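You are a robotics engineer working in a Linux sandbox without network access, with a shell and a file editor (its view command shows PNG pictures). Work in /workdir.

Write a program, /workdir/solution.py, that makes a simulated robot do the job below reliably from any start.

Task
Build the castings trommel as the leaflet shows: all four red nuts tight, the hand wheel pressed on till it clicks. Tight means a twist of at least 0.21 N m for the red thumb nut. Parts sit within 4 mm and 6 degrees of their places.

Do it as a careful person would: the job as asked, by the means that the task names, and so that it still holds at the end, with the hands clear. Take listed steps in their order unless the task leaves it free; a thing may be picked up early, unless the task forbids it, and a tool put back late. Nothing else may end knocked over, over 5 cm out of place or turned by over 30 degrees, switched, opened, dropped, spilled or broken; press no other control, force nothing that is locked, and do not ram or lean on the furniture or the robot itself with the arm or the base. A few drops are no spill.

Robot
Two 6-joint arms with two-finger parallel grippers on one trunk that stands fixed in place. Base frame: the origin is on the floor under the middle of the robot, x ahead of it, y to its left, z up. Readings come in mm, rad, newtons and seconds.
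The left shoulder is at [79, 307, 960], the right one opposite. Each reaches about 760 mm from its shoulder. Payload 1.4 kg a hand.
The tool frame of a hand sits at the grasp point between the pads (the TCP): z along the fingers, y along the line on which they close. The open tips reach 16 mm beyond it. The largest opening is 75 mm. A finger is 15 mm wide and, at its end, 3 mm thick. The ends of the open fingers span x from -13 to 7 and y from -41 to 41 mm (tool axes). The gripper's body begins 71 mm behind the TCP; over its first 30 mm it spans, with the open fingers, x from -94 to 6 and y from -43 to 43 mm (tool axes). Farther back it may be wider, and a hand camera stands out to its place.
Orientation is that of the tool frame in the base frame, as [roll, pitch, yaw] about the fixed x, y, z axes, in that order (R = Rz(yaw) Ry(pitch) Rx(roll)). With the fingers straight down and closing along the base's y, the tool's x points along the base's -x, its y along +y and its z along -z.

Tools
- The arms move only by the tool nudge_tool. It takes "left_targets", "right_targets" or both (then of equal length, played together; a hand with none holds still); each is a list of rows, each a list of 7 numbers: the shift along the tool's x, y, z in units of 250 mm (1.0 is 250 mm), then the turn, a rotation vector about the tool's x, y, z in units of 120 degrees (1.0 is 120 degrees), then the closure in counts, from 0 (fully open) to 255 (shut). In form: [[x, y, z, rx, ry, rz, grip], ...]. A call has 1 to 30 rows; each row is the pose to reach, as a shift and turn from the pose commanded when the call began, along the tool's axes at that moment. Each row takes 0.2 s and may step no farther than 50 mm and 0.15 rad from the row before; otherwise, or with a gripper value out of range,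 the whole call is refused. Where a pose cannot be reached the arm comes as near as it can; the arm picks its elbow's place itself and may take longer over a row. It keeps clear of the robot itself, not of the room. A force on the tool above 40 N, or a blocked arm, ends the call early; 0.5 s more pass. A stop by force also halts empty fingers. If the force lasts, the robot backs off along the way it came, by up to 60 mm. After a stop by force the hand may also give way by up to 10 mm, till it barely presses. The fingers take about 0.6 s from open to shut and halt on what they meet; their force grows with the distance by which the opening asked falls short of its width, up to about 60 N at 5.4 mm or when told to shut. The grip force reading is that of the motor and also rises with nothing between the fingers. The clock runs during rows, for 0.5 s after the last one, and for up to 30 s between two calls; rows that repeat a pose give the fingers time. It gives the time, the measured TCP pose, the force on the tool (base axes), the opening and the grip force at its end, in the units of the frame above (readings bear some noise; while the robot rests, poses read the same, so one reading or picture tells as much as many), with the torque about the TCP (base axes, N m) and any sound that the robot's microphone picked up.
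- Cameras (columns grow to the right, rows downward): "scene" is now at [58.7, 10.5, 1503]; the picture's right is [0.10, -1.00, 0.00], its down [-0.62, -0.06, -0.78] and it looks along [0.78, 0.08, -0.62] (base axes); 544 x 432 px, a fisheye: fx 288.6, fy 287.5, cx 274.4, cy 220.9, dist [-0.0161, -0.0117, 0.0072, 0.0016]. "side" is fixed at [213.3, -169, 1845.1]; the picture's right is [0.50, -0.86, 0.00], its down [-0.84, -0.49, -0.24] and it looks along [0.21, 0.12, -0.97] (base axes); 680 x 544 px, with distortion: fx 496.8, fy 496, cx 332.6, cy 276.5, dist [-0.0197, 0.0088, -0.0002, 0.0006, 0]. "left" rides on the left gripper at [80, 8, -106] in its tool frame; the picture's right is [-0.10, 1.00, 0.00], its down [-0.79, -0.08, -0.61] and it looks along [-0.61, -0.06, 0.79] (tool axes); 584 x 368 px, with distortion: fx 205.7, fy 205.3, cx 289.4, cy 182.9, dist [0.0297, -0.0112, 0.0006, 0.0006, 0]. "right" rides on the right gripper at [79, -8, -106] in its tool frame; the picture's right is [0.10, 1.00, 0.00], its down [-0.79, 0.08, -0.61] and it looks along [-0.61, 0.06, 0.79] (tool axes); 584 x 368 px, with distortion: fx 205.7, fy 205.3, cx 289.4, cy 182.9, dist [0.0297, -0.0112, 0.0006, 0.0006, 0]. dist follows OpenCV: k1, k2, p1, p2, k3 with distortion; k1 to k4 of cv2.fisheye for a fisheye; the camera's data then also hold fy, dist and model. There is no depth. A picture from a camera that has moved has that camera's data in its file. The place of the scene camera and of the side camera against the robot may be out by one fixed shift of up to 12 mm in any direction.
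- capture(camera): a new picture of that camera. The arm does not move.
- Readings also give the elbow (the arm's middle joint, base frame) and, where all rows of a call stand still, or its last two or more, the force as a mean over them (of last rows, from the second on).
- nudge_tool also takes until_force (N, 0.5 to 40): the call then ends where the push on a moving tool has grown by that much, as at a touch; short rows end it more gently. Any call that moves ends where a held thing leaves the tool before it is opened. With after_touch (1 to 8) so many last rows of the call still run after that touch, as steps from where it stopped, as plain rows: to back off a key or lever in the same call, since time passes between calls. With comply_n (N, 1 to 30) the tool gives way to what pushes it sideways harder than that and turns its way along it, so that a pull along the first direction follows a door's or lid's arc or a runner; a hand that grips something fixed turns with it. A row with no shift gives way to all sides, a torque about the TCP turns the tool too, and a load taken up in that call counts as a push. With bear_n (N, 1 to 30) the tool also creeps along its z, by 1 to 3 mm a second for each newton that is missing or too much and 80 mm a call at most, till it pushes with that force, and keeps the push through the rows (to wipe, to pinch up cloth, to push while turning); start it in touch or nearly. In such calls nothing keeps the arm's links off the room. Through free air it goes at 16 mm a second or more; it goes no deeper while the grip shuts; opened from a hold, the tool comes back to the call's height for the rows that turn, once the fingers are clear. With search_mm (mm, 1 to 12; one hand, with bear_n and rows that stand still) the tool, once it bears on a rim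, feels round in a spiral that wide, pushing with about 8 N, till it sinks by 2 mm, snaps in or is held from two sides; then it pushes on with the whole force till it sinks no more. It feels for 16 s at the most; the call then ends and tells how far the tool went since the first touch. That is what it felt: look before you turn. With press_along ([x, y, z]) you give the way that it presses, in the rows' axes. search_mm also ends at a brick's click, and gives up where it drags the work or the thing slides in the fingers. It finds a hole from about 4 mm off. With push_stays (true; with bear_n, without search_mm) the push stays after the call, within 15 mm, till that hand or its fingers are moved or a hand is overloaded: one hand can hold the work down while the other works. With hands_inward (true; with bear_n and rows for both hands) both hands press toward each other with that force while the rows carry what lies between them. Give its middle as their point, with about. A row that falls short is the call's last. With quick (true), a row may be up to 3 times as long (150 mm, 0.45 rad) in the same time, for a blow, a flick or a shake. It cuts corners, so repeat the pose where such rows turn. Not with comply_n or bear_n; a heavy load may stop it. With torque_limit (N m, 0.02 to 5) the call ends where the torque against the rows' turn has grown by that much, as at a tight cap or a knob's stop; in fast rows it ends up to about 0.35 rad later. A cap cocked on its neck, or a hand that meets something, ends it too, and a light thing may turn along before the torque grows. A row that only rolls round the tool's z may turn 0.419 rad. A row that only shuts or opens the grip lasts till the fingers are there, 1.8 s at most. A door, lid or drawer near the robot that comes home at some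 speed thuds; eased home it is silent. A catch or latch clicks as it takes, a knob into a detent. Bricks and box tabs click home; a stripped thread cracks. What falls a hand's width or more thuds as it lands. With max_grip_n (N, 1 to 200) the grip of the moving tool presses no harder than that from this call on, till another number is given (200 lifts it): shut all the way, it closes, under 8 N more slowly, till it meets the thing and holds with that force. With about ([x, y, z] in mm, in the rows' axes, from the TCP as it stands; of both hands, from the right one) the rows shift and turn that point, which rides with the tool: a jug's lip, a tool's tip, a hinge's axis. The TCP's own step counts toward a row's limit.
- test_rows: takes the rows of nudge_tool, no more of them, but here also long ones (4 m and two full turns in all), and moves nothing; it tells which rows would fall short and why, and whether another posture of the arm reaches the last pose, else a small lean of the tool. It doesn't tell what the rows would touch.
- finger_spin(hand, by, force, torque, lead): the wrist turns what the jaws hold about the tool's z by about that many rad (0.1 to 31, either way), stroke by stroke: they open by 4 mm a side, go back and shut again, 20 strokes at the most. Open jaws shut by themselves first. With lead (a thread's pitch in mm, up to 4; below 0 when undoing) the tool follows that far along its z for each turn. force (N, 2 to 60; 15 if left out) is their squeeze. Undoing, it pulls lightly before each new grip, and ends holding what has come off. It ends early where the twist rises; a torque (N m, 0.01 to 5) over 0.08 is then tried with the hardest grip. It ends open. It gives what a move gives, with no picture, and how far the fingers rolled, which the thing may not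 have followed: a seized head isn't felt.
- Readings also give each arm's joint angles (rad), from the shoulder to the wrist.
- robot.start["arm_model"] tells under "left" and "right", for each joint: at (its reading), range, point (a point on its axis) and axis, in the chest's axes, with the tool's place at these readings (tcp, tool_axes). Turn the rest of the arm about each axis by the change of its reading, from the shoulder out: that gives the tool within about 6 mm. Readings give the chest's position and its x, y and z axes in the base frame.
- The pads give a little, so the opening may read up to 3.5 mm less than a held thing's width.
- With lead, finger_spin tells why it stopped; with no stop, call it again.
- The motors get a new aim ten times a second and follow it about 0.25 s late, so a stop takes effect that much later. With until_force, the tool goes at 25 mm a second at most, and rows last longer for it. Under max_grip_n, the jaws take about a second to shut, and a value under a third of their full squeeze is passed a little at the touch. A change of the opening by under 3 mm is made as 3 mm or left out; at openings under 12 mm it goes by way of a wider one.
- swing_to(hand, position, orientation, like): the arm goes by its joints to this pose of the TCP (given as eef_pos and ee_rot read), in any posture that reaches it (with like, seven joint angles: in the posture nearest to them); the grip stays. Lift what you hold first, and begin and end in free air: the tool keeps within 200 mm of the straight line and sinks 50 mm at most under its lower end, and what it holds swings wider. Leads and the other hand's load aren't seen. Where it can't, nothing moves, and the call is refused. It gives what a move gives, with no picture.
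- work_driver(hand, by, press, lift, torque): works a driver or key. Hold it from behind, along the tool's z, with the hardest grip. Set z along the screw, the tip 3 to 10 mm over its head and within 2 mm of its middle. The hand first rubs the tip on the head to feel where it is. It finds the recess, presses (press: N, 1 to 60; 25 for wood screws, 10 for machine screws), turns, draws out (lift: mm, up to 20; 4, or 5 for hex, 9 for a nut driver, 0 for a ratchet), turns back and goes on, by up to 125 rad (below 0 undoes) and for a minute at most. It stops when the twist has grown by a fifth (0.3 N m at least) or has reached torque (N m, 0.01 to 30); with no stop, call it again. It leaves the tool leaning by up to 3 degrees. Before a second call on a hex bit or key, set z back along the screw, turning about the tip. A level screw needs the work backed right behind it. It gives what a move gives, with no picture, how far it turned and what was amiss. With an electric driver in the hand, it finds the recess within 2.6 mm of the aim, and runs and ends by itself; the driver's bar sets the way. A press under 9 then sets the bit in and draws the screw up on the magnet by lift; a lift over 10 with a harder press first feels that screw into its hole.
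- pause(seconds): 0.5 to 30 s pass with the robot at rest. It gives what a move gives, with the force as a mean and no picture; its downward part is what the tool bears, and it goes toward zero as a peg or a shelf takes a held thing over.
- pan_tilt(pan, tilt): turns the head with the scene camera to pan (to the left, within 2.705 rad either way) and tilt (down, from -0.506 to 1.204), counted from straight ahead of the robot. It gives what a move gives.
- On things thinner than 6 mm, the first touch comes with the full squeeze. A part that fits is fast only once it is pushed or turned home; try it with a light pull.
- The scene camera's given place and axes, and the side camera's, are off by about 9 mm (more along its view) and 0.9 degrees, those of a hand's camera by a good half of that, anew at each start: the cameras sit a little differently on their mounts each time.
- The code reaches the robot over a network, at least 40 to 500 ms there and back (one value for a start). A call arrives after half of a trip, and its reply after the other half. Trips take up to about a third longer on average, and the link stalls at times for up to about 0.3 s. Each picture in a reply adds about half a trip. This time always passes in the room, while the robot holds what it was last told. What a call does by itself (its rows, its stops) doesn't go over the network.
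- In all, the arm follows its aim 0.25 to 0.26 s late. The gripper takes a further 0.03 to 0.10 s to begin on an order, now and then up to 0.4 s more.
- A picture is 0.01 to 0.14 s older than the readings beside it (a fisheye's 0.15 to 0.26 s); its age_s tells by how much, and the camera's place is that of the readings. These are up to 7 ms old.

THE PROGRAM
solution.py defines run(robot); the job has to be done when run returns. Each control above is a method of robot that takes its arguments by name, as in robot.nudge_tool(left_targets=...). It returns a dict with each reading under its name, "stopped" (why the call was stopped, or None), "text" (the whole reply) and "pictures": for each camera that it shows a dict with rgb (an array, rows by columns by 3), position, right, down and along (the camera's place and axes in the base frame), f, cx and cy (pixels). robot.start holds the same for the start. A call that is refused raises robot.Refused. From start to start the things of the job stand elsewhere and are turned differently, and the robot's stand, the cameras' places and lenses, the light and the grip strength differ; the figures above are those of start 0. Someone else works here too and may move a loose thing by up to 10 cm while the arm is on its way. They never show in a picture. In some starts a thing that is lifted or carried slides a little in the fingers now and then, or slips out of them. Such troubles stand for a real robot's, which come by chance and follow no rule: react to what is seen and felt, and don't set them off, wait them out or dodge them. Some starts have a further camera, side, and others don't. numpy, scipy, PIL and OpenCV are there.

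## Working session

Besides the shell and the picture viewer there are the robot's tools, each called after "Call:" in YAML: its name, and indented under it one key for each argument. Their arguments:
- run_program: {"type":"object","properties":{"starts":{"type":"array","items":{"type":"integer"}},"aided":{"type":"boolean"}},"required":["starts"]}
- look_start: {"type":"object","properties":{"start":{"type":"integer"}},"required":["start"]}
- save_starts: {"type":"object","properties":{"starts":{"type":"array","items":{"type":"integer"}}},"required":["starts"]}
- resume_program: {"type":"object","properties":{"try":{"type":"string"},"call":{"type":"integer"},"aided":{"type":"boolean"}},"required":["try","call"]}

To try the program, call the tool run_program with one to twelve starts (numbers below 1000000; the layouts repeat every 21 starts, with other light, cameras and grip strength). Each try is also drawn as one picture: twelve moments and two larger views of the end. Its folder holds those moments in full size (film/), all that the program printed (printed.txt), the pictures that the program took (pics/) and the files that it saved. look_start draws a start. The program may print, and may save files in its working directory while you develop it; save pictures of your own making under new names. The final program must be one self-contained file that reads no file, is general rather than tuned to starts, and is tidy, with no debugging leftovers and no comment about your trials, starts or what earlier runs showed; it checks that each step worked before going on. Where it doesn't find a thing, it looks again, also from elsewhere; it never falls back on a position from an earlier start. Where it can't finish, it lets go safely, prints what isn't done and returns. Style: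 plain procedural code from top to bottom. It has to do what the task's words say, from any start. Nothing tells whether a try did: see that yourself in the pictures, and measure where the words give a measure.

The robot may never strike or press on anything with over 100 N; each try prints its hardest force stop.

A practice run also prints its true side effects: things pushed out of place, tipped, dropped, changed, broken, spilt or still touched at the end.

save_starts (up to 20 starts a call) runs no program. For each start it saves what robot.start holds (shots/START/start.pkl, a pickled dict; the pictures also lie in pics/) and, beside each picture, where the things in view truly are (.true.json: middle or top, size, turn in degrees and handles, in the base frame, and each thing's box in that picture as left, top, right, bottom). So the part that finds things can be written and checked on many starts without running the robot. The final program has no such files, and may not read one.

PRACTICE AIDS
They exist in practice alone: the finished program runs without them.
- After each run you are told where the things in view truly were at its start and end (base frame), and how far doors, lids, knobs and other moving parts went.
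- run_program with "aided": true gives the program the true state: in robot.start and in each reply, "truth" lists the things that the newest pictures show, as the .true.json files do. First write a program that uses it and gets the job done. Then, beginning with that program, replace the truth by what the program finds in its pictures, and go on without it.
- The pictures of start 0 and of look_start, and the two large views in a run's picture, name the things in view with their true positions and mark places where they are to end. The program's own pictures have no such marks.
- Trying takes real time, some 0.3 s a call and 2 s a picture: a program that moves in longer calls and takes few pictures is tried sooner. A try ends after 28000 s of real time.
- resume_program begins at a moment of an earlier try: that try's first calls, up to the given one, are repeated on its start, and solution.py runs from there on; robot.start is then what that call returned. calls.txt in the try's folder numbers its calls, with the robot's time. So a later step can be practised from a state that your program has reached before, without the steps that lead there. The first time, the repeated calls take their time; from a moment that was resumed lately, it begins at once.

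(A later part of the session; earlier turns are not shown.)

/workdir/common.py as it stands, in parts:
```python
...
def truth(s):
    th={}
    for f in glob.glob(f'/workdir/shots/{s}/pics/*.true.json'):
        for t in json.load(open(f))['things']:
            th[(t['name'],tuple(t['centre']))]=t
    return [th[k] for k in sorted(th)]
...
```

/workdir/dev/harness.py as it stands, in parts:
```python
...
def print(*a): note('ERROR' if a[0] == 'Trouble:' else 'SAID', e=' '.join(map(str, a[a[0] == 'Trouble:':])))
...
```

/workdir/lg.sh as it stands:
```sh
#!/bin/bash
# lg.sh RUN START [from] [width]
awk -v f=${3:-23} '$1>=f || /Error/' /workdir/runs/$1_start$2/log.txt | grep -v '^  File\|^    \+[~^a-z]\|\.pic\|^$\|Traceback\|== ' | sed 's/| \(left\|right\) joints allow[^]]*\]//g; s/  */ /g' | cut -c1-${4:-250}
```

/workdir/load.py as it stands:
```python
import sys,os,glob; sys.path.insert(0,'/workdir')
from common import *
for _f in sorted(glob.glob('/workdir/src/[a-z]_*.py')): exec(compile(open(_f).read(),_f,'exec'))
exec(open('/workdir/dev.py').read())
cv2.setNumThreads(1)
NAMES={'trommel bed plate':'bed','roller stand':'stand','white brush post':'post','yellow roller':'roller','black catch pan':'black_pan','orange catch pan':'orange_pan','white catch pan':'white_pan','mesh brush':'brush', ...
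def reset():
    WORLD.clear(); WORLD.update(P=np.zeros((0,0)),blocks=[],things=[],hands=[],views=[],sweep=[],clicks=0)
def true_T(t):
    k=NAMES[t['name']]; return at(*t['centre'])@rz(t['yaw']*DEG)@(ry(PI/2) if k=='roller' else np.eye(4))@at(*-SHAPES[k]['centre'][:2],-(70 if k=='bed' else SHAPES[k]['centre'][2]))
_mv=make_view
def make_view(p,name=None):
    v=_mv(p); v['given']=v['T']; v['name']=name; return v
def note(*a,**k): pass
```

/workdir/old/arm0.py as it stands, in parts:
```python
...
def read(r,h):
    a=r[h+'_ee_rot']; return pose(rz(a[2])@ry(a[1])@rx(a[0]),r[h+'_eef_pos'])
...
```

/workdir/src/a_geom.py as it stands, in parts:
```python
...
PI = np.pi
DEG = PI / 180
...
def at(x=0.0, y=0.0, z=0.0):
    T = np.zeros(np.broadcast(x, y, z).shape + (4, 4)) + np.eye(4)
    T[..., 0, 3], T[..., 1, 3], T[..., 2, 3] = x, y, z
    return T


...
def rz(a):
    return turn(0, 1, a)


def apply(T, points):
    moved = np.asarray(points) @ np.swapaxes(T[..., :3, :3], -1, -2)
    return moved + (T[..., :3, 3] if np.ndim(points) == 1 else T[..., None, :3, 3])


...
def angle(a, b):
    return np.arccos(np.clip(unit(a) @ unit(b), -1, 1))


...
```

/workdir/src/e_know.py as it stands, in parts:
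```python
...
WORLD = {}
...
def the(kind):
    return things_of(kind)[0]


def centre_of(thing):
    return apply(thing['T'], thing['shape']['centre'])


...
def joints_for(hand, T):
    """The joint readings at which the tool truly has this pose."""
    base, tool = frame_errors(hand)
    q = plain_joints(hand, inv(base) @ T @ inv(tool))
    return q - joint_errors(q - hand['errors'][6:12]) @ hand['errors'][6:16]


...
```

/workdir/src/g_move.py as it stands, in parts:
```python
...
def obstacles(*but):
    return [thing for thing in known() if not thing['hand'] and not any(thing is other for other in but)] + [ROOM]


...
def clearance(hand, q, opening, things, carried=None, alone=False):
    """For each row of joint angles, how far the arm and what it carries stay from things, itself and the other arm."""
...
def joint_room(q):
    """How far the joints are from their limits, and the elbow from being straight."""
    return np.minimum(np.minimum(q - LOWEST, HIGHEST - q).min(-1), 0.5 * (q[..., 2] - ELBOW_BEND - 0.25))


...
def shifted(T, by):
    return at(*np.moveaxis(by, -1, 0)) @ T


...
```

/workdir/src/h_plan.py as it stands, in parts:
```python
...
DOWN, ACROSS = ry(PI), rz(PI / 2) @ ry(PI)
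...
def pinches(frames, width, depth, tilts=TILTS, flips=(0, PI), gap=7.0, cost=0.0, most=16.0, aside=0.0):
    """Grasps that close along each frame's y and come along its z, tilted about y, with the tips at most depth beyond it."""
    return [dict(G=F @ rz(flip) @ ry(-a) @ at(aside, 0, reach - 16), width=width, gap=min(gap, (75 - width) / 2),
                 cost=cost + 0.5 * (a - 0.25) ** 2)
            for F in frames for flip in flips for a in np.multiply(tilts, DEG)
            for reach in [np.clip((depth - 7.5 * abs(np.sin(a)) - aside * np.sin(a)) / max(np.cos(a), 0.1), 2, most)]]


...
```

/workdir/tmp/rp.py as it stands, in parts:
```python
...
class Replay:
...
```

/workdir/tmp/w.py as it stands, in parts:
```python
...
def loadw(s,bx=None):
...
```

View /workdir/tmp/v.png

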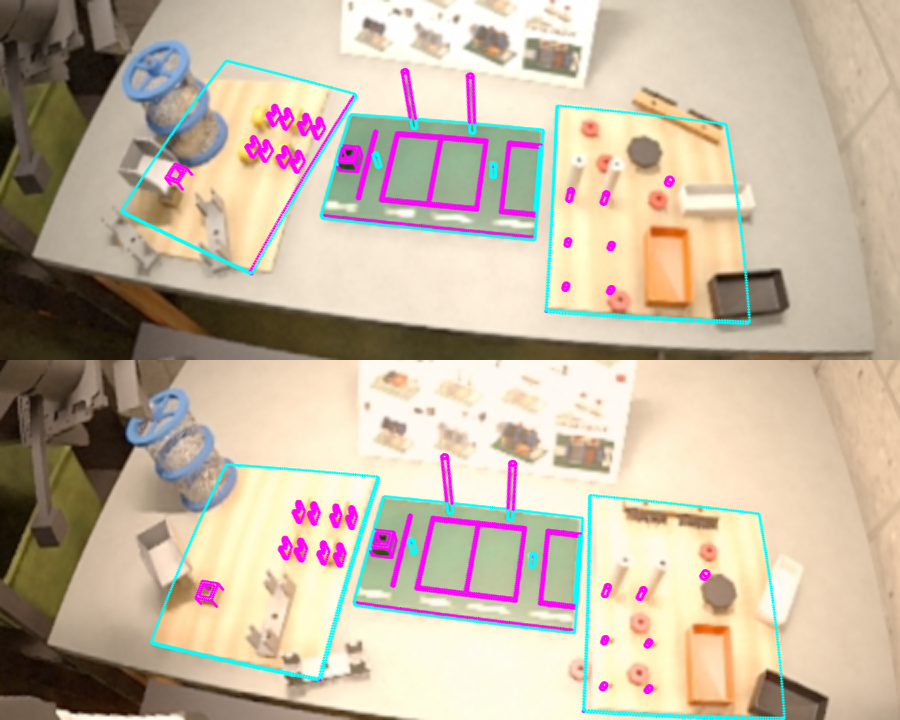

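```bash
cd /workdir && export OMP_NUM_THREADS=1 OPENBLAS_NUM_THREADS=1 && grep -A32 'def make_shape' src/a_geom.py; grep -n -A3 "board" src/b_parts.py | cut -c1-200 | head -30; python3 - <<'E'
import pickle,numpy as np
for s in range(21):
    W=pickle.load(open(f'/workdir/tmp/d{s}.pkl','rb')); T={t['kind']:t['T'] for t in W['things']}; f=T['table'][0,3]
    print(s,'%.0f'%f,*['(%.0f %.0f %.0f)'%(T[k][0,3]-f,T[k][1,3],np.degrees(np.arctan2(T[k][1,0],T[k][0,0]))) for k in('left_board','right_board')],end='\n' if s%3==2 else '   ')
E
```

```text
def make_shape(pieces, step=2.5):
    """A shape from pieces (paint, solid) or (paint, solid, hollow), with points along its edges."""
    nothing = (np.array([[0, 0, 1, -1e4], [0, 0, -1, -1e4]]), np.zeros((0, 4, 3)))
    solids = [s for piece in pieces for s in (piece[1], piece[2] if len(piece) > 2 else nothing)]
    shape = dict(planes=np.concatenate([s[0] for s in solids]), paint=np.array([PAINTS[p[0]] for p in pieces]),
                 first=np.cumsum([0] + [len(s[0]) for s in solids[:-1]]))
    edges = np.concatenate([s[1] for s in solids])
    sharp = (edges[:, 2] * edges[:, 3]).sum(1) < 0.68
    keep = sharp | np.concatenate([np.full(len(s[1]), k % 2 == 0) for k, s in enumerate(solids)])
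    edges, sharp = edges[keep], sharp[keep]
    counts = np.ceil(norm(edges[:, 1] - edges[:, 0]) / step - 0.03).astype(int).clip(1)
    index = np.repeat(np.arange(len(edges)), counts)
    share = np.concatenate([(np.arange(n) + 0.5) / n for n in counts])[:, None]
    a, b, n1, n2 = edges[index].transpose(1, 0, 2)
    points, along = a + share * (b - a), unit(b - a)
    filled = sum(inside(shape, points + 0.4 * (np.cos(t) * n1 + np.sin(t) * np.cross(along, n1))).astype(int)
                 for t in (np.arange(12) + 0.5) * PI / 6)
    real = np.where(sharp[index], filled % 6 != 0, filled <= 6)
    shape.update(points=points[real], along=along[real], n1=n1[real], n2=n2[real], sharp=sharp[index][real])
    shape['corners'] = edges[ConvexHull(edges[:, 0]).vertices, 0]
    shape['centre'], shape['half'] = (points.min(0) + points.max(0)) / 2, np.ptp(points, axis=0) / 2
    shape['walls'] = np.concatenate([np.r_[solid[:, 3], hollow[:, 3] + 100 * ((rims[:, 0] @ hollow[:, :3].T).max(0) < hollow[:, 3])]
                                     for (solid, rims), (hollow, _) in zip(solids[0::2], solids[1::2])])
    shape['radius'] = norm(points - shape['centre']).max() + step
    return shape


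def cast(things, origin, rays):
    """For each ray the distance to the first thing that it meets, that thing's number and its paint."""
    depth, owner, paint = np.full(len(rays), 1e5), np.full(len(rays), -1), np.zeros((len(rays), 3))
    for k, thing in enumerate(things):
        shape, T = thing['shape'], thing['T']
        to = apply(T, shape['centre']) - origin
70:    left_board=make_shape([('wood', box(-142, 142, -170, 170, 0, BOARD)), socket('wood', at(-61.5, -79, 5))]
71-                          + [piece for p in CRADLES for piece in forks('wood', at(*p), BOARD, 26, 36)], 4),
72:    right_board=make_shape([('wood', box(-142, 142, -170, 170, 0, BOARD))]
73-                           + [('wood', rod(r, BOARD, top, at(x, y))) for x, y, r, top in PEGS], 4),
74-    bed=make_shape(bed_pieces(), 3),
75-    stand=make_shape([('grey', box(-15, 15, -58, 58, 0, 12), rod(5.2, -0.05, 12.05))]
0 306 (193 303 -92) (206 -335 -92)   1 308 (194 410 -93) (193 -269 -88)   2 304 (212 372 -91) (203 -259 -91)
3 203 (267 503 -89) (261 -133 -90)   4 313 (202 388 -89) (207 -244 -90)   5 255 (239 473 -104) (207 -180 -90)
6 303 (190 338 -90) (191 -312 -87)   7 289 (192 326 -89) (197 -301 -92)   8 309 (214 380 -90) (212 -253 -89)
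9 256 (201 351 -89) (192 -239 -90)   10 293 (201 292 -90) (208 -274 -89)   11 197 (212 338 -90) (212 -295 -90)
12 217 (209 379 -90) (210 -258 -89)   13 211 (243 461 -87) (257 -157 -91)   14 291 (207 354 -85) (212 -304 -91)
15 287 (199 302 -87) (211 -336 -90)   16 260 (206 350 -91) (202 -293 -90)   17 205 (208 362 -92) (205 -256 -88)
18 333 (212 436 -90) (207 -182 -90)   19 200 (196 410 -90) (200 -187 -87)   20 316 (218 421 -93) (213 -226 -90)
```

```bash
cd /workdir && ./lg.sh 013 18 0 200 | grep 'found r\|hopper\|ERROR' | grep -v 'tall' ; cat src/h_plan.py; sed -n '/^OTHER_RESTS/,$p' src/b_parts.py; grep -A5 'hopper=' src/b_parts.py | head -12
```

```text
 23 52 found r=tab lea23 bed20 lef14 rig11 dru29 ora42 bla31 whe32 bru31 rol rol rol rol nut43 nut43 nut39 nut23 pos pos whi28 hop20 sta26 sta22 marks=[ 322.2 22.9 -0.9 532.2 145.1 153.3 532.2 452.2 -
 105 267 found r=tab lea32 bed21 lef16 rig12 dru27 ora42 bla31 whe34 bru30 rol rol rol rol nut44 nut43 nut42 nut22 pos pos whi33 hop19 sta26 sta21 marks=[ 320.9 23.8 -0.9 432.8 140.9 -92.4 527.7 462.6
 162 421 plan hopper hand=left cost=inf k=0 spot=False
 162 421 ERROR e=no grasp takes the hopper to its place
 164 428 plan hopper hand=left cost=inf k=0 spot=False
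 164 428 ERROR e=no grasp takes the hopper to its place
 168 433 plan hopper hand=left cost=inf k=0 spot=False
 168 433 ERROR e=no grasp takes the hopper to its place


# ---------------------------------------------------------------- choosing grasps

DOWN, ACROSS = ry(PI), rz(PI / 2) @ ry(PI)
TILTS = np.arange(-30, 61, 10)


def pinches(frames, width, depth, tilts=TILTS, flips=(0, PI), gap=7.0, cost=0.0, most=16.0, aside=0.0):
    """Grasps that close along each frame's y and come along its z, tilted about y, with the tips at most depth beyond it."""
    return [dict(G=F @ rz(flip) @ ry(-a) @ at(aside, 0, reach - 16), width=width, gap=min(gap, (75 - width) / 2),
                 cost=cost + 0.5 * (a - 0.25) ** 2)
            for F in frames for flip in flips for a in np.multiply(tilts, DEG)
            for reach in [np.clip((depth - 7.5 * abs(np.sin(a)) - aside * np.sin(a)) / max(np.cos(a), 0.1), 2, most)]]


def pan_grasps(half):
    return (pinches([at(0, y, 27) @ ACROSS for y in (-8, 0, 8)], 2 * half, 9, flips=[0])
            + pinches([at(half - 0.9, y, 27) @ ACROSS for y in (-8, 0, 8)], 1.8, 11, cost=0.3)
            + pinches([at(x, 54.1, 27) @ DOWN for x in (-5, 0, 5)], 1.8, 11, cost=0.3))


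GRASPS = dict(
    stand=pinches([at(0, 0, 10) @ ACROSS], 30, 4, flips=[0])
    + pinches([at(0, 42, 34) @ ACROSS], 30, 13, cost=3)
    + pinches([at(x, 42, 42) @ DOWN for x in (-8, 8)], 22, 14, np.arange(-40, 71, 10), cost=3.5, most=12),
    nut=pinches([at(0, 0, 11.5) @ ACROSS], 27.6, 7, np.arange(-10, 56, 5), flips=[0], gap=6),
    roller=pinches([at(-15) @ ry(PI / 2) @ rz(PI / 2)], 18, 6.3, flips=[0], gap=6),
    post=pinches([at(0, 0, 82) @ DOWN], 18, 20, np.arange(-20, 91, 10), flips=[0], most=12, aside=3),
    black_pan=pan_grasps(30), orange_pan=pan_grasps(30), white_pan=pan_grasps(20.5),
    brush=pinches([at(x, 9, 13) @ DOWN for x in (-3, 0, 3)], 22, 6.5),
    drum=pinches([at(51, 0, 90) @ ry(-PI / 2) @ rz(PI / 2)], 10, 3.5, np.arange(-20, 21, 10), gap=9),
    hopper=pinches([at(-8, 0, 112) @ DOWN], 56, 30, np.arange(-90, 91, 15), most=12, gap=9)
    + pinches([at(0, 0, 91) @ rz(a) @ at(24) @ DOWN for a in (PI / 2, -PI / 2)], 60, 30, np.arange(-135, 136, 15), most=12, cost=1.5)
    + pinches([at(-4, 0, z) @ rz(a) @ DOWN for a in (0, PI / 2) for z in (20, 45)], 18, 30, np.arange(-150, 151, 15), most=8, cost=2),
    wheel=pinches([at(0, 0, 20) @ DOWN], 54.4, 12, np.arange(-30, 56, 5), flips=[0], gap=8, most=12))


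def spins(count):
    return rz(np.arange(count) * 2 * PI / count)


ALIKE = dict(stand=spins(2), nut=spins(6), roller=np.r_[spins(36), spins(36) @ rx(PI)], post=spins(24), drum=spins(36), wheel=spins(24),
             black_pan=spins(2), orange_pan=spins(2), white_pan=spins(2), brush=spins(1), hopper=spins(1))


def way_back(tools, length=45.0):
    """The way by which open fingers leave a grasp: up and back, square to the line on which they close."""
    way, closing = Z - tools[..., :3, 2], tools[..., :3, 1]
    return length * unit(way - (way * closing).sum(-1, keepdims=True) * closing)


def strain(hand, tools):
    """A cost for each tool pose that grows near the joints' limits, and is endless beyond them."""
    room = joint_room(joints_for(hand, tools))
    return np.where(room > 0.04, 40 * np.maximum(0.3 - room, 0) ** 2, np.inf)


def tool_costs(hand, tools, openings, lift, things, limit=400):
    """A cost for each tool pose from its reach and its room, there, on the way back and when lifted."""
    shape, tools = tools.shape[:-2], tools.reshape(-1, 4, 4)
    openings, back = np.broadcast_to(openings, shape).ravel(), way_back(tools)
    stations = np.array([shifted(tools, by + 0 * back) for by in (0, 0.3 * back, back, 0.5 * lift, lift)])
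    costs = strain(hand, stations[::2]).max(0)
    costs[np.argsort(costs)[limit:]] = np.inf
    for k, station in enumerate(stations):
        alive = np.flatnonzero(costs < np.inf)
        if len(alive):
            gap = clearance(hand, joints_for(hand, station[alive]), openings[alive], things[:len(things) - (k > 2)], alone=True)
            costs[alive] += np.where(gap > 0.3, 0.06 * np.maximum((5, 6, 12, 6, 8)[k] - gap, 0) ** 2 / (1 + k), np.inf)
    return costs.reshape(shape)


def opening_for(grasp, slant):
    return min(grasp['width'] + 2 * grasp['gap'] + 20 * abs(slant), 75)


def pick_costs(hand, thing, T, grasps, slant=0.0):
    """Costs and tool poses for taking the thing at T: rows for its like turns, columns for the grasps."""
    tools = T @ ALIKE[thing['kind']][:, None] @ np.array([g['G'] for g in grasps]) @ at(z=9) @ rx(slant) @ at(z=-9)
    openings = [opening_for(g, slant) for g in grasps]
    costs = tool_costs(hand, tools, openings, 35 * Z, obstacles(thing) + [dict(shape=thing['shape'], T=T)])
    return costs + [g['cost'] for g in grasps] + 12 * abs(slant), tools


def place_costs(hand, thing, goals, lift, grasps):
    """Costs for setting the thing down from goal + lift: rows for the goals, which look alike, columns for the grasps."""
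    tools = goals[:, None] @ np.array([g['G'] for g in grasps])
    return tool_costs(hand, tools, [g['width'] + 4 for g in grasps], lift, obstacles(thing) + [ROOM])


def best_picks(hand, thing, slants):
    """For each grasp the cost and the tool pose of its best way to take the thing where it is."""
    options = [pick_costs(hand, thing, thing['T'], GRASPS[thing['kind']], slant) for slant in slants]
    costs, tools = (np.concatenate(part) for part in zip(*options))
    return costs.min(0), tools[costs.argmin(0), np.arange(costs.shape[1])]


def under_bed(points, margin):
    """Which points lie where the bed is or is going to pass."""
    beds = np.array([the('bed')['T'], *WORLD['sweep']])
    return np.any([(np.abs(apply(T, points)[..., :2]) < np.add((152, 92), margin)).all(-1) for T in inv(beds)], 0)


def free_spots(thing, count):
    """Poses in which the thing could stand free on level ground, upright or lying as it does now. The roomiest come first."""
    skin, front = skin_of(thing), the('table')['T'][0, 3]
    rests = [np.eye(4)] if thing['T'][2, 2] > 0.9 else [np.eye(4), nearest_rest(thing)]
    rests = np.array([at(*-apply(R, thing['shape']['centre'])[:2], -apply(R, thing['shape']['points'])[:, 2].min()) @ R for R in rests])
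    x, y, yaw = RANDOM.uniform((front + 20, -500, -PI), (600, 600, PI), (count, 3)).T
    spots = at(x, y, ground_under(np.c_[x, y, 0 * x + TABLE])) @ rz(yaw) @ rests[np.arange(count) % len(rests)]
    points = apply(spots, skin[::3])
    level = np.ptp(ground_under(points + 5 * unit(points - points.mean(1, keepdims=True))), axis=1) == 0
    level &= (points[..., 0].min(1) > front + 10) & ~under_bed(points, 15).any(1)
    spots, points = spots[level], points[level]
    points[..., 2] = np.maximum(points[..., 2], ground_under(points) + 9)
    parts = [other for other in obstacles(thing)[:-1] if other['kind'] not in LANDMARKS + ('table',)]
    order = np.argsort(-gaps(points, 0.0, parts, 25.0).min(1), kind='stable')
    return spots[order][gaps(points[order], 0.0, obstacles(thing)).min(1) > 8]


def nearest_rest(thing):
    """The way of lying that is nearest to how the thing lies or is held now."""
    if not thing['hand']:
        return pose(thing['T'])
    rests = (np.array(OTHER_RESTS[thing['kind']])[:, None] @ ALIKE[thing['kind']]).reshape(-1, 4, 4)
    return rests[(rests[:, 2, :3] @ thing['T'][2, :3]).argmax()]


def stopover(thing, picks, places):
    """The best (cost, hand, grasp number, spot) for setting the thing down where a hand can take it on to its place."""
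    kind, spots = thing['kind'], free_spots(thing, 1500)[:300]
    grasps, turns = GRASPS[kind], ALIKE[kind][::max(len(ALIKE[kind]) // 12, 1)]
    legs = [[(hand, k, costs[k]) for hand, costs in zip(WORLD['hands'], leg) for k in [np.argsort(costs)[:min(14, (costs < np.inf).sum())]]
             if len(k)] for leg in (picks, places)]
    if not (legs[0] and legs[1] and len(spots)):
        return np.inf, None, None, None
    rough = sum(np.min([(strain(hand, spots[:, None, None] @ turns[:, None] @ np.array([grasps[i]['G'] for i in k])) + costs).min((1, 2))
                        for hand, k, costs in leg], 0) for leg in legs)
    best = (np.inf, None, None, None)
    for n in np.argsort(rough)[:25]:
        if rough[n] < best[0] - 0.5:
            first, second = (min(((pick_costs(hand, thing, spots[n], [grasps[i] for i in k])[0].min(0) + costs, hand, k)
                                  for hand, k, costs in leg), key=lambda option: option[0].min()) for leg in legs)
            option = (first[0].min() + second[0].min(), first[1], first[2][first[0].argmin()], spots[n])
            best = min(best, option, key=lambda option: option[0])
    return best


def plan_transfer(thing, goals, lift):
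    """Which hand takes the thing and how, and where it first sets it down if no grasp serves at both ends."""
    grasps, hands = GRASPS[thing['kind']], WORLD['hands']
    places = np.array([place_costs(hand, thing, goals, lift, grasps).min(0) for hand in hands])
    for slants in ([0], [0, 0.2, -0.2, 0.4, -0.4]):
        picks, tools = (np.array(part) for part in zip(*[best_picks(hand, thing, slants) for hand in hands]))
        h, k = np.unravel_index((picks + places).argmin(), picks.shape)
        best = (picks[h, k] + places[h, k], hands[h], k, None)
        if best[0] < 4:
            break
    if best[0] > 6:
        cost, *rest = stopover(thing, picks, places)
        best = min(best, (cost + 4, *rest), key=lambda option: option[0])
    cost, hand, k, spot = best
    note('plan ' + thing['kind'], hand=hand['name'], cost=cost, k=k, spot=spot is not None)
    if cost == np.inf:
        raise RuntimeError('no grasp takes the ' + thing['kind'] + ' to its place')
    tool, like = inv(thing['T']) @ tools[int(hand is hands[1]), k], ALIKE[thing['kind']] @ grasps[k]['G']
    G = like[(like[:, :3, :3] * tool[:3, :3]).sum((1, 2)).argmax()]
    return dict(grasps[k], hand=hand, tool=tool, G=G, opening=opening_for(grasps[k], angle(G[:3, 1], tool[:3, 1])), spot=spot)
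OTHER_RESTS = dict(stand=[ry(PI / 2), rx(PI)], roller=[rx(PI / 2), rx(25 * DEG)], nut=[rx(PI), rx(PI / 2), rx(50 * DEG)],
                   post=[rx(PI / 2)], brush=[rx(PI), rx(-PI / 2)], drum=[rx(PI / 2)], wheel=[rx(PI), rx(43 * DEG)],
                   hopper=[rx(76 * DEG), rx(-76 * DEG), ry(70 * DEG), ry(-79 * DEG), rx(PI)] + ON_SIDE,
                   black_pan=[ry(PI / 2), rx(PI)], orange_pan=[ry(PI / 2), rx(PI)], white_pan=[ry(PI / 2), rx(PI)])
PERIODS = dict(stand=PI, roller=PI, nut=PI / 3, black_pan=PI, orange_pan=PI, white_pan=PI)
    hopper=make_shape(hopper_pieces()),
    wheel=make_shape([('black', rod(12, 0, 14.4)), ('black', rod(27.2, 14.4, 23.2)),
                      ('black', prism(circle(27.2, 28), 23.2, 25.2, top=circle(25.4, 28)))]))

FINGER = [(13.7, -4.5, 7.4, -0.6, 2.3), (-10.4, -26, 7.9, 0.1, 6), (-22.9, -35.3, 8.1, 0.6, 10.2), (-35.4, -46.1, 8.3, 1.1, 15.6)]
FINGERS = [make_shape(finger_pieces(side, FINGER), 1.5) for side in (1, -1)]
--
                   hopper=[rx(76 * DEG), rx(-76 * DEG), ry(70 * DEG), ry(-79 * DEG), rx(PI)] + ON_SIDE,
                   black_pan=[ry(PI / 2), rx(PI)], orange_pan=[ry(PI / 2), rx(PI)], white_pan=[ry(PI / 2), rx(PI)])
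PERIODS = dict(stand=PI, roller=PI, nut=PI / 3, black_pan=PI, orange_pan=PI, white_pan=PI)
```

```bash
cd /workdir && export OMP_NUM_THREADS=1 OPENBLAS_NUM_THREADS=1 && grep -A10 'def hopper_pieces' src/b_parts.py; grep -n 'ON_SIDE =' src/b_parts.py; python3 - <<'E'
exec(open('/workdir/tmp/rp.py').read())
for s in (6,18):
    print([t for t in truth(s) if 'hopper' in t['name']][0])
W=pickle.load(open('/workdir/runs/013_start18/cp_105.pkl','rb')); h=[t for t in W['things'] if t['kind']=='hopper'][0]; np.set_printoptions(precision=2); print(h['T'],h['results']); P=apply(h['T'],h['shape']['corners']); print(P.min(0),P.max(0),centre_of(h),[t['T'][:3,3] for t in W['things'] if t['kind']=='bed'],[x['centre'] for x in Replay('013:18@88').truth if 'bed' in x['name']])
E
python3 snap.py 013_start18 101 103 --k hopper --s 1.0 --full --cols 2
```

```text
def hopper_pieces():
    side = rx(PI / 2)
    return [('grey', prism([(-13, 0), (5, 0), (5, 77), (-13, 81.6)], -9, 9, side)),
            ('grey', prism([(-30, 86), (30, 70.5), (30, 94), (8, 130), (-30, 130)], -28, 28, side),
             prism([(-28.2, 87.3), (30.05, 72.3), (30.05, 94.02), (8.03, 130.05), (-28.2, 130.05)], -26.2, 26.2, side))]


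def finger_pieces(side, sections):
    cuts = [[(x0, side * y0, z), (x1, side * y0, z), (x1, side * y1, z), (x0, side * y1, z)] for z, x0, x1, y0, y1 in sections]
    return [('black', loft(a, b)) for a, b in zip(cuts, cuts[1:])]

98:ON_SIDE = [rx(PI / 2), rx(-PI / 2), ry(PI / 2), ry(-PI / 2)]
{'name': 'feed hopper', 'centre': [366.0, 575.0, 764.0], 'size': [60.0, 56.0, 130.0], 'yaw': -126.0, 'tilt': 76, 'foot_top_z': [720.0, 809.0], 'box': [360, 105, 446, 170]}
{'name': 'feed hopper', 'centre': [747.0, 492.0, 764.0], 'size': [60.0, 56.0, 130.0], 'yaw': -74.0, 'tilt': 76, 'foot_top_z': [720.0, 809.0], 'box': [431, 216, 465, 260]}
[[  0.28   0.21   0.94 706.7 ]
 [ -0.96   0.03   0.28 488.35]
 [  0.03  -0.98   0.21 751.01]
 [  0.     0.     0.     1.  ]] [(np.float64(0.0950705817802168), np.float64(0.20755944855151742), np.float64(0.2086771503566777)), (np.float64(0.11298736983485293), np.float64(0.2028331292681701), np.float64(0.25087677234383465)), (np.float64(0.09778965136313916), np.float64(0.1937197543342363), np.float64(0.22218050163944536)), (np.float64(0.08294999352106006), np.float64(0.19098259882887628), np.float64(0.1898101607786105)), (np.float64(0.07970440112965402), np.float64(0.16132141214393722), np.float64(0.19844323374617476)), (np.float64(0.0557032193988485), np.float64(0.15528167709887117), np.float64(0.1413579341803945)), (np.float64(0.059732507411577034), np.float64(0.15286969206681275), np.float64(0.15277421127665727)), (np.float64(0.0664375610614143), np.float64(0.14989952202947923), np.float64(0.1715985275694722)), (np.float64(0.18898048389333938), np.float64(0.21763679233273034), np.float64(0.4050893247982441)), (np.float64(0.07501735985373992), np.float64(0.17337590739317366), np.float64(0.18016374553774353)), (np.float64(0.15414132021096397), np.float64(0.16286383959309292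), np.float64(0.3819501982056789)), (np.float64(0.0730771896608862), np.float64(0.15855217451335143), np.float64(0.1835252126443413)), (np.float64(0.08606754155156945), np.float64(0.20840073997397673), np.float64(0.18853403810316388)), (np.float64(0.08283638186923524), np.float64(0.20201665934281096), np.float64(0.18430093094949943)), (np.float64(0.07549434730042612), np.float64(0.18745238609485193), np.float64(0.17436886803782167)), (np.float64(0.07201664907733649), np.float64(0.18444588272280324), np.float64(0.16768662632289547)), (np.float64(0.1456547686230269), np.float64(0.24017543057410387), np.float64(0.297207947615462)), (np.float64(0.08405657937653066), np.float64(0.20571127943047265), np.float64(0.18532869176476316)), (np.float64(0.07299222903609172), np.float64(0.19284865566831258), np.float64(0.16621427455202684)), (np.float64(0.06635651857827117), np.float64(0.19063765038772237), np.float64(0.1519774853014537)), (np.float64(0.07868215333836481), np.float64(0.1541439173109609), np.float64(0.20040707118456375)), (np.float64(0.06291836857898932), np.float64(0.13940052232166023), np.float64(0.16851759508748088)), (np.float64(0.04877886692949155), np.float64(0.1390202377141556), np.float64(0.13082558776844944)), (np.float64(0.05165331092314507), np.float64(0.12891636996913727), np.float64(0.1438613496961667)), (np.float64(0.06901259413953988), np.float64(0.1641459407162046), np.float64(0.1703386805883782)), (np.float64(0.05871243694252683), np.float64(0.15575046706842532), np.float64(0.1487700222294527)), (np.float64(0.06942852185491738), np.float64(0.15077438348229036), np.float64(0.17880272715067141)), (np.float64(0.05155146039728752), np.float64(0.15037282150405992), np.float64(0.13294019104993163)), (np.float64(0.17972207414027408), np.float64(0.20112647450350857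), np.float64(0.40074379035011687)), (np.float64(0.08435877422465342), np.float64(0.16318100294990862), np.float64(0.2088312372641382)), (np.float64(0.06944179816512247), np.float64(0.16067638480906915), np.float64(0.17323870649765197)), (np.float64(0.050573057601057465), np.float64(0.1603174263797849), np.float64(0.12630741450389105)), (np.float64(0.1248680617010803), np.float64(0.1983492966955581), np.float64(0.2803729026718757)), (np.float64(0.10990172056307441), np.float64(0.185169780953704), np.float64(0.25539914271139585)), (np.float64(0.07535698883051377), np.float64(0.17015407011504233), np.float64(0.18268477948430373)), (np.float64(0.06945914280283383), np.float64(0.14820524034601984), np.float64(0.18042538444989684)), (np.float64(0.0891826684996764), np.float64(0.2068245751485691), np.float64(0.19610081228859474)), (np.float64(0.13384556333606162), np.float64(0.20553292615023167), np.float64(0.29523189714044756)), (np.float64(0.06722263040081071), np.float64(0.18322256259789185), np.float64(0.1570456913593304)), (np.float64(0.12514676591180235), np.float64(0.173089423499369), np.float64(0.3008045250790646)), (np.float64(0.10002709554332796), np.float64(0.2189633271527737), np.float64(0.2137627198839334)), (np.float64(0.11102448902336719), np.float64(0.20325394462990226), np.float64(0.2462630713568815)), (np.float64(0.09596397692881269), np.float64(0.19325528552655322), np.float64(0.21829437617355948)), (np.float64(0.08226505880271603), np.float64(0.1911059271165616), np.float64(0.18818211012532512))]
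[701.22 478.39 739.13] [836.66 554.16 805.52] [767.7  506.44 764.46] [array([432.84, 140.85, 740.  ])] [[415.0, 124.0, 810.0]]Traceback (most recent call last):
  File "/workdir/snap.py", line 26, in <module>
    ims.append(label(overlay(v,g,th+parts,a.s,crop),n))
                     ~~~~~~~^^^^^^^^^^^^^^^^^^^^^^^
  File "<string>", line 4, in overlay
ValueError: need at least one array to concatenate
```

View /workdir/tmp/v.png

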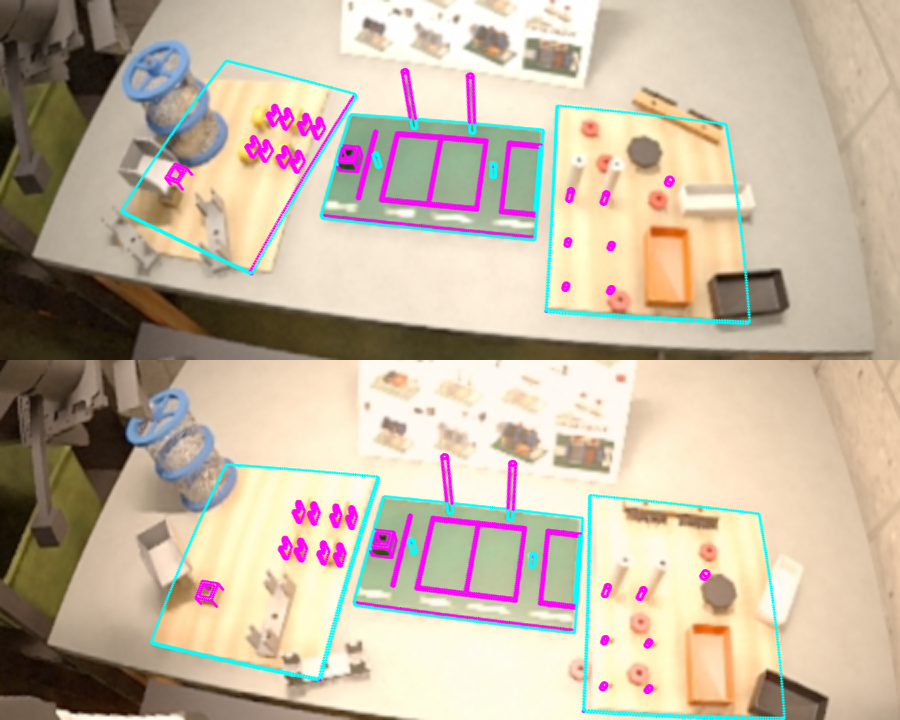

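```bash
cd /workdir && export OMP_NUM_THREADS=1 OPENBLAS_NUM_THREADS=1 && cat tmp/w.py | cut -c1-200 | head -20; python3 - <<'E'
exec(open('/workdir/tmp/w.py').read())
np.set_printoptions(precision=2,suppress=True,linewidth=200)
loadw('/workdir/runs/013_start18/cp_105.pkl'); h=the('hopper'); hand=WORLD['hands'][0]
for z in (4,8,12,20):
  for t in (25,30,35,40,45,50,55,60,65,70):
    for sg in (1,-1):
      for g in pinches([at(-4,0,z)@rz(PI/2)@DOWN],18,30,[sg*(90+t)],most=5):
        T=h['T']@g['G']; q=joints_for(hand,T)
        if T[2,2]<0 and abs(q[5])<1 and q[2]>0.25: print(z,t,'tilt %.0f'%(angle(T[:3,2],-Z)/DEG),q,'room %.2f'%joint_room(q),'gap',clearance(hand,q[None],32.,obstacles(h),alone=True), 'lifted %.2f'%joint_room(joints_for(hand,shifted(T,35*Z))))
E
```

```text
exec(open('/workdir/load.py').read())
np.set_printoptions(precision=2,suppress=True,linewidth=200)
def loadw(s,bx=None):
    reset(); WORLD.update(pickle.load(open('/workdir/tmp/d%d.pkl'%s if isinstance(s,int) else s,'rb')))
    for t in WORLD['things']: t['shape']=SHAPES[t['kind']]
    for b in WORLD['blocks']:
        if 'hand' in b: b.setdefault('on',b['hand'])
    if isinstance(s,int):
        for h in WORLD['hands']: h['q']=PARKED*[h['side'],1,1,1,1,1]; h['aim']=plain_pose(h,h['q'])
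    if bx: b=the('bed'); b['local']=at(bx,(the('left_board')['T'][1,3]+the('right_board')['T'][1,3])/2,b['T'][2,3])@rz(-PI/2)
    refresh()
def built(n):
    for a,kind,place,e in STEPS[:n]:
        t=[t for t in things_of(kind) if not t['on']][0]; t.update(on=the('drum' if kind=='wheel' else 'bed'),local=place,found=True); refresh()
    return t
4 30 tilt 42 [ 0.28  1.41  0.54  0.5   0.02 -0.08] room 0.02 gap [-1.98] lifted 0.00
4 35 tilt 47 [ 0.28  1.28  0.85  0.23  0.01 -0.08] room 0.18 gap [-2.45] lifted 0.18
4 40 tilt 52 [ 0.27  1.22  1.04  0.01  0.01 -0.09] room 0.28 gap [-10.5] lifted 0.28
4 45 tilt 57 [ 0.27  1.19  1.18 -0.18  0.01 -0.09] room 0.34 gap [-23.92] lifted 0.35
4 50 tilt 62 [ 0.27  1.18  1.28 -0.36  0.   -0.09] room 0.40 gap [-18.19] lifted 0.41
4 55 tilt 67 [ 0.27  1.19  1.36 -0.54  0.   -0.09] room 0.44 gap [-17.36] lifted 0.45
4 60 tilt 72 [ 0.27  1.21  1.42 -0.7  -0.   -0.09] room 0.46 gap [-9.86] lifted 0.48
4 65 tilt 77 [ 0.27  1.25  1.45 -0.85 -0.01 -0.09] room 0.48 gap [-17.62] lifted 0.50
4 70 tilt 82 [ 0.27  1.29  1.46 -1.   -0.01 -0.09] room 0.48 gap [-8.2] lifted 0.52
8 30 tilt 42 [ 0.28  1.48  0.41  0.57  0.02 -0.08] room -0.04 gap [0.93] lifted -0.24
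8 35 tilt 47 [ 0.28  1.31  0.8   0.25  0.01 -0.08] room 0.16 gap [1.15] lifted 0.15
8 40 tilt 52 [ 0.27  1.24  1.    0.03  0.01 -0.09] room 0.26 gap [-9.67] lifted 0.26
8 45 tilt 57 [ 0.27  1.21  1.15 -0.16  0.01 -0.09] room 0.33 gap [-23.09] lifted 0.33
8 50 tilt 62 [ 0.27  1.19  1.25 -0.35  0.   -0.09] room 0.38 gap [-19.02] lifted 0.39
8 55 tilt 67 [ 0.27  1.2   1.33 -0.52  0.   -0.09] room 0.42 gap [-16.53] lifted 0.44
8 60 tilt 72 [ 0.27  1.22  1.39 -0.68 -0.   -0.09] room 0.45 gap [-10.69] lifted 0.47
8 65 tilt 77 [ 0.27  1.25  1.42 -0.84 -0.01 -0.09] room 0.47 gap [-18.45] lifted 0.49
8 70 tilt 82 [ 0.27  1.3   1.43 -0.98 -0.01 -0.09] room 0.47 gap [-7.37] lifted 0.50
12 35 tilt 47 [ 0.28  1.33  0.74  0.29  0.01 -0.08] room 0.13 gap [3.17] lifted 0.12
12 40 tilt 52 [ 0.27  1.26  0.96  0.06  0.01 -0.09] room 0.24 gap [-8.84] lifted 0.24
12 45 tilt 57 [ 0.27  1.22  1.11 -0.14  0.01 -0.09] room 0.31 gap [-22.27] lifted 0.32
12 50 tilt 62 [ 0.27  1.21  1.22 -0.33  0.   -0.09] room 0.37 gap [-19.84] lifted 0.38
12 55 tilt 67 [ 0.27  1.21  1.31 -0.5   0.   -0.09] room 0.41 gap [-15.7] lifted 0.42
12 60 tilt 72 [ 0.27  1.23  1.36 -0.66 -0.   -0.09] room 0.44 gap [-11.51] lifted 0.46
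12 65 tilt 77 [ 0.27  1.26  1.4  -0.82 -0.01 -0.09] room 0.45 gap [-17.73] lifted 0.48
12 70 tilt 82 [ 0.27  1.31  1.41 -0.96 -0.01 -0.09] room 0.46 gap [-8.2] lifted 0.49
20 35 tilt 47 [ 0.28  1.4   0.6   0.36  0.01 -0.08] room 0.06 gap [6.16] lifted 0.04
20 40 tilt 52 [ 0.28  1.3   0.87  0.11  0.01 -0.09] room 0.19 gap [-7.19] lifted 0.19
20 45 tilt 57 [ 0.27  1.25  1.04 -0.1   0.01 -0.09] room 0.27 gap [-20.61] lifted 0.28
20 50 tilt 62 [ 0.27  1.23  1.16 -0.29  0.   -0.09] room 0.33 gap [-21.5] lifted 0.34
20 55 tilt 67 [ 0.27  1.23  1.25 -0.46  0.   -0.09] room 0.38 gap [-14.05] lifted 0.39
20 60 tilt 72 [ 0.27  1.25  1.31 -0.63 -0.   -0.09] room 0.41 gap [-13.17] lifted 0.43
20 65 tilt 77 [ 0.27  1.28  1.35 -0.78 -0.01 -0.09] room 0.43 gap [-16.07] lifted 0.45
20 70 tilt 82 [ 0.27  1.32  1.36 -0.93 -0.01 -0.09] room 0.43 gap [-9.85] lifted 0.47
```

```bash
cd /workdir && grep -h -o 'ERROR.*' runs/*/log.txt | cut -c1-70 | sort | uniq -c | sort -rn | head -20; grep 'not where\|slipped\|slid=True' runs/*/log.txt | sed 's/runs.//; s/.log.txt//; s/  */ /g; s/s=\[[^]]*\]//' | cut -c1-130 | head -30; grep -il 'someone\|moved' runs/*/printed.txt runs/*/calls.txt | head
```

```text
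      8 ERROR e=no grasp takes the nut to its place
      4 ERROR e=the stand does not go in
      4 ERROR e=the fingers missed the black_pan
      3 ERROR e=no grasp takes the stand to its place
      3 ERROR e=no grasp takes the hopper to its place
      2 ERROR e=the wheel did not click
      2 ERROR e=the fingers missed the white_pan
      2 ERROR e=the fingers missed the orange_pan
      2 ERROR e=the black_pan has swung too far in the fingers
      2 ERROR e=the bed is not where it was
      2 ERROR e=no clear way for the right arm
      1 ERROR e=the stand slipped out of the fingers
      1 ERROR e=the stand is not where it was
      1 ERROR e=the hopper does not go in
009_start75: 24 62 ERROR e=the stand is not where it was
010_start117: raise RuntimeError('the ' + thing['kind'] + ' slipped out of the fingers')
010_start117:RuntimeError: the nut slipped out of the fingers
010_start75: raise RuntimeError('the ' + thing['kind'] + ' slipped out of the fingers')
010_start75:RuntimeError: the nut slipped out of the fingers
013_start19: 26 68 ERROR e=the bed is not where it was
013_start19: 29 82 ERROR e=the bed is not where it was
013_start201: 32 86 ERROR e=the stand slipped out of the fingers
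013_start8: 201 466 watch  moved=[ 0.4 0.3 2.4 0.4 -1.1 1.1] slid=True
runs/003_start12/printed.txt
runs/006_start33/printed.txt
```

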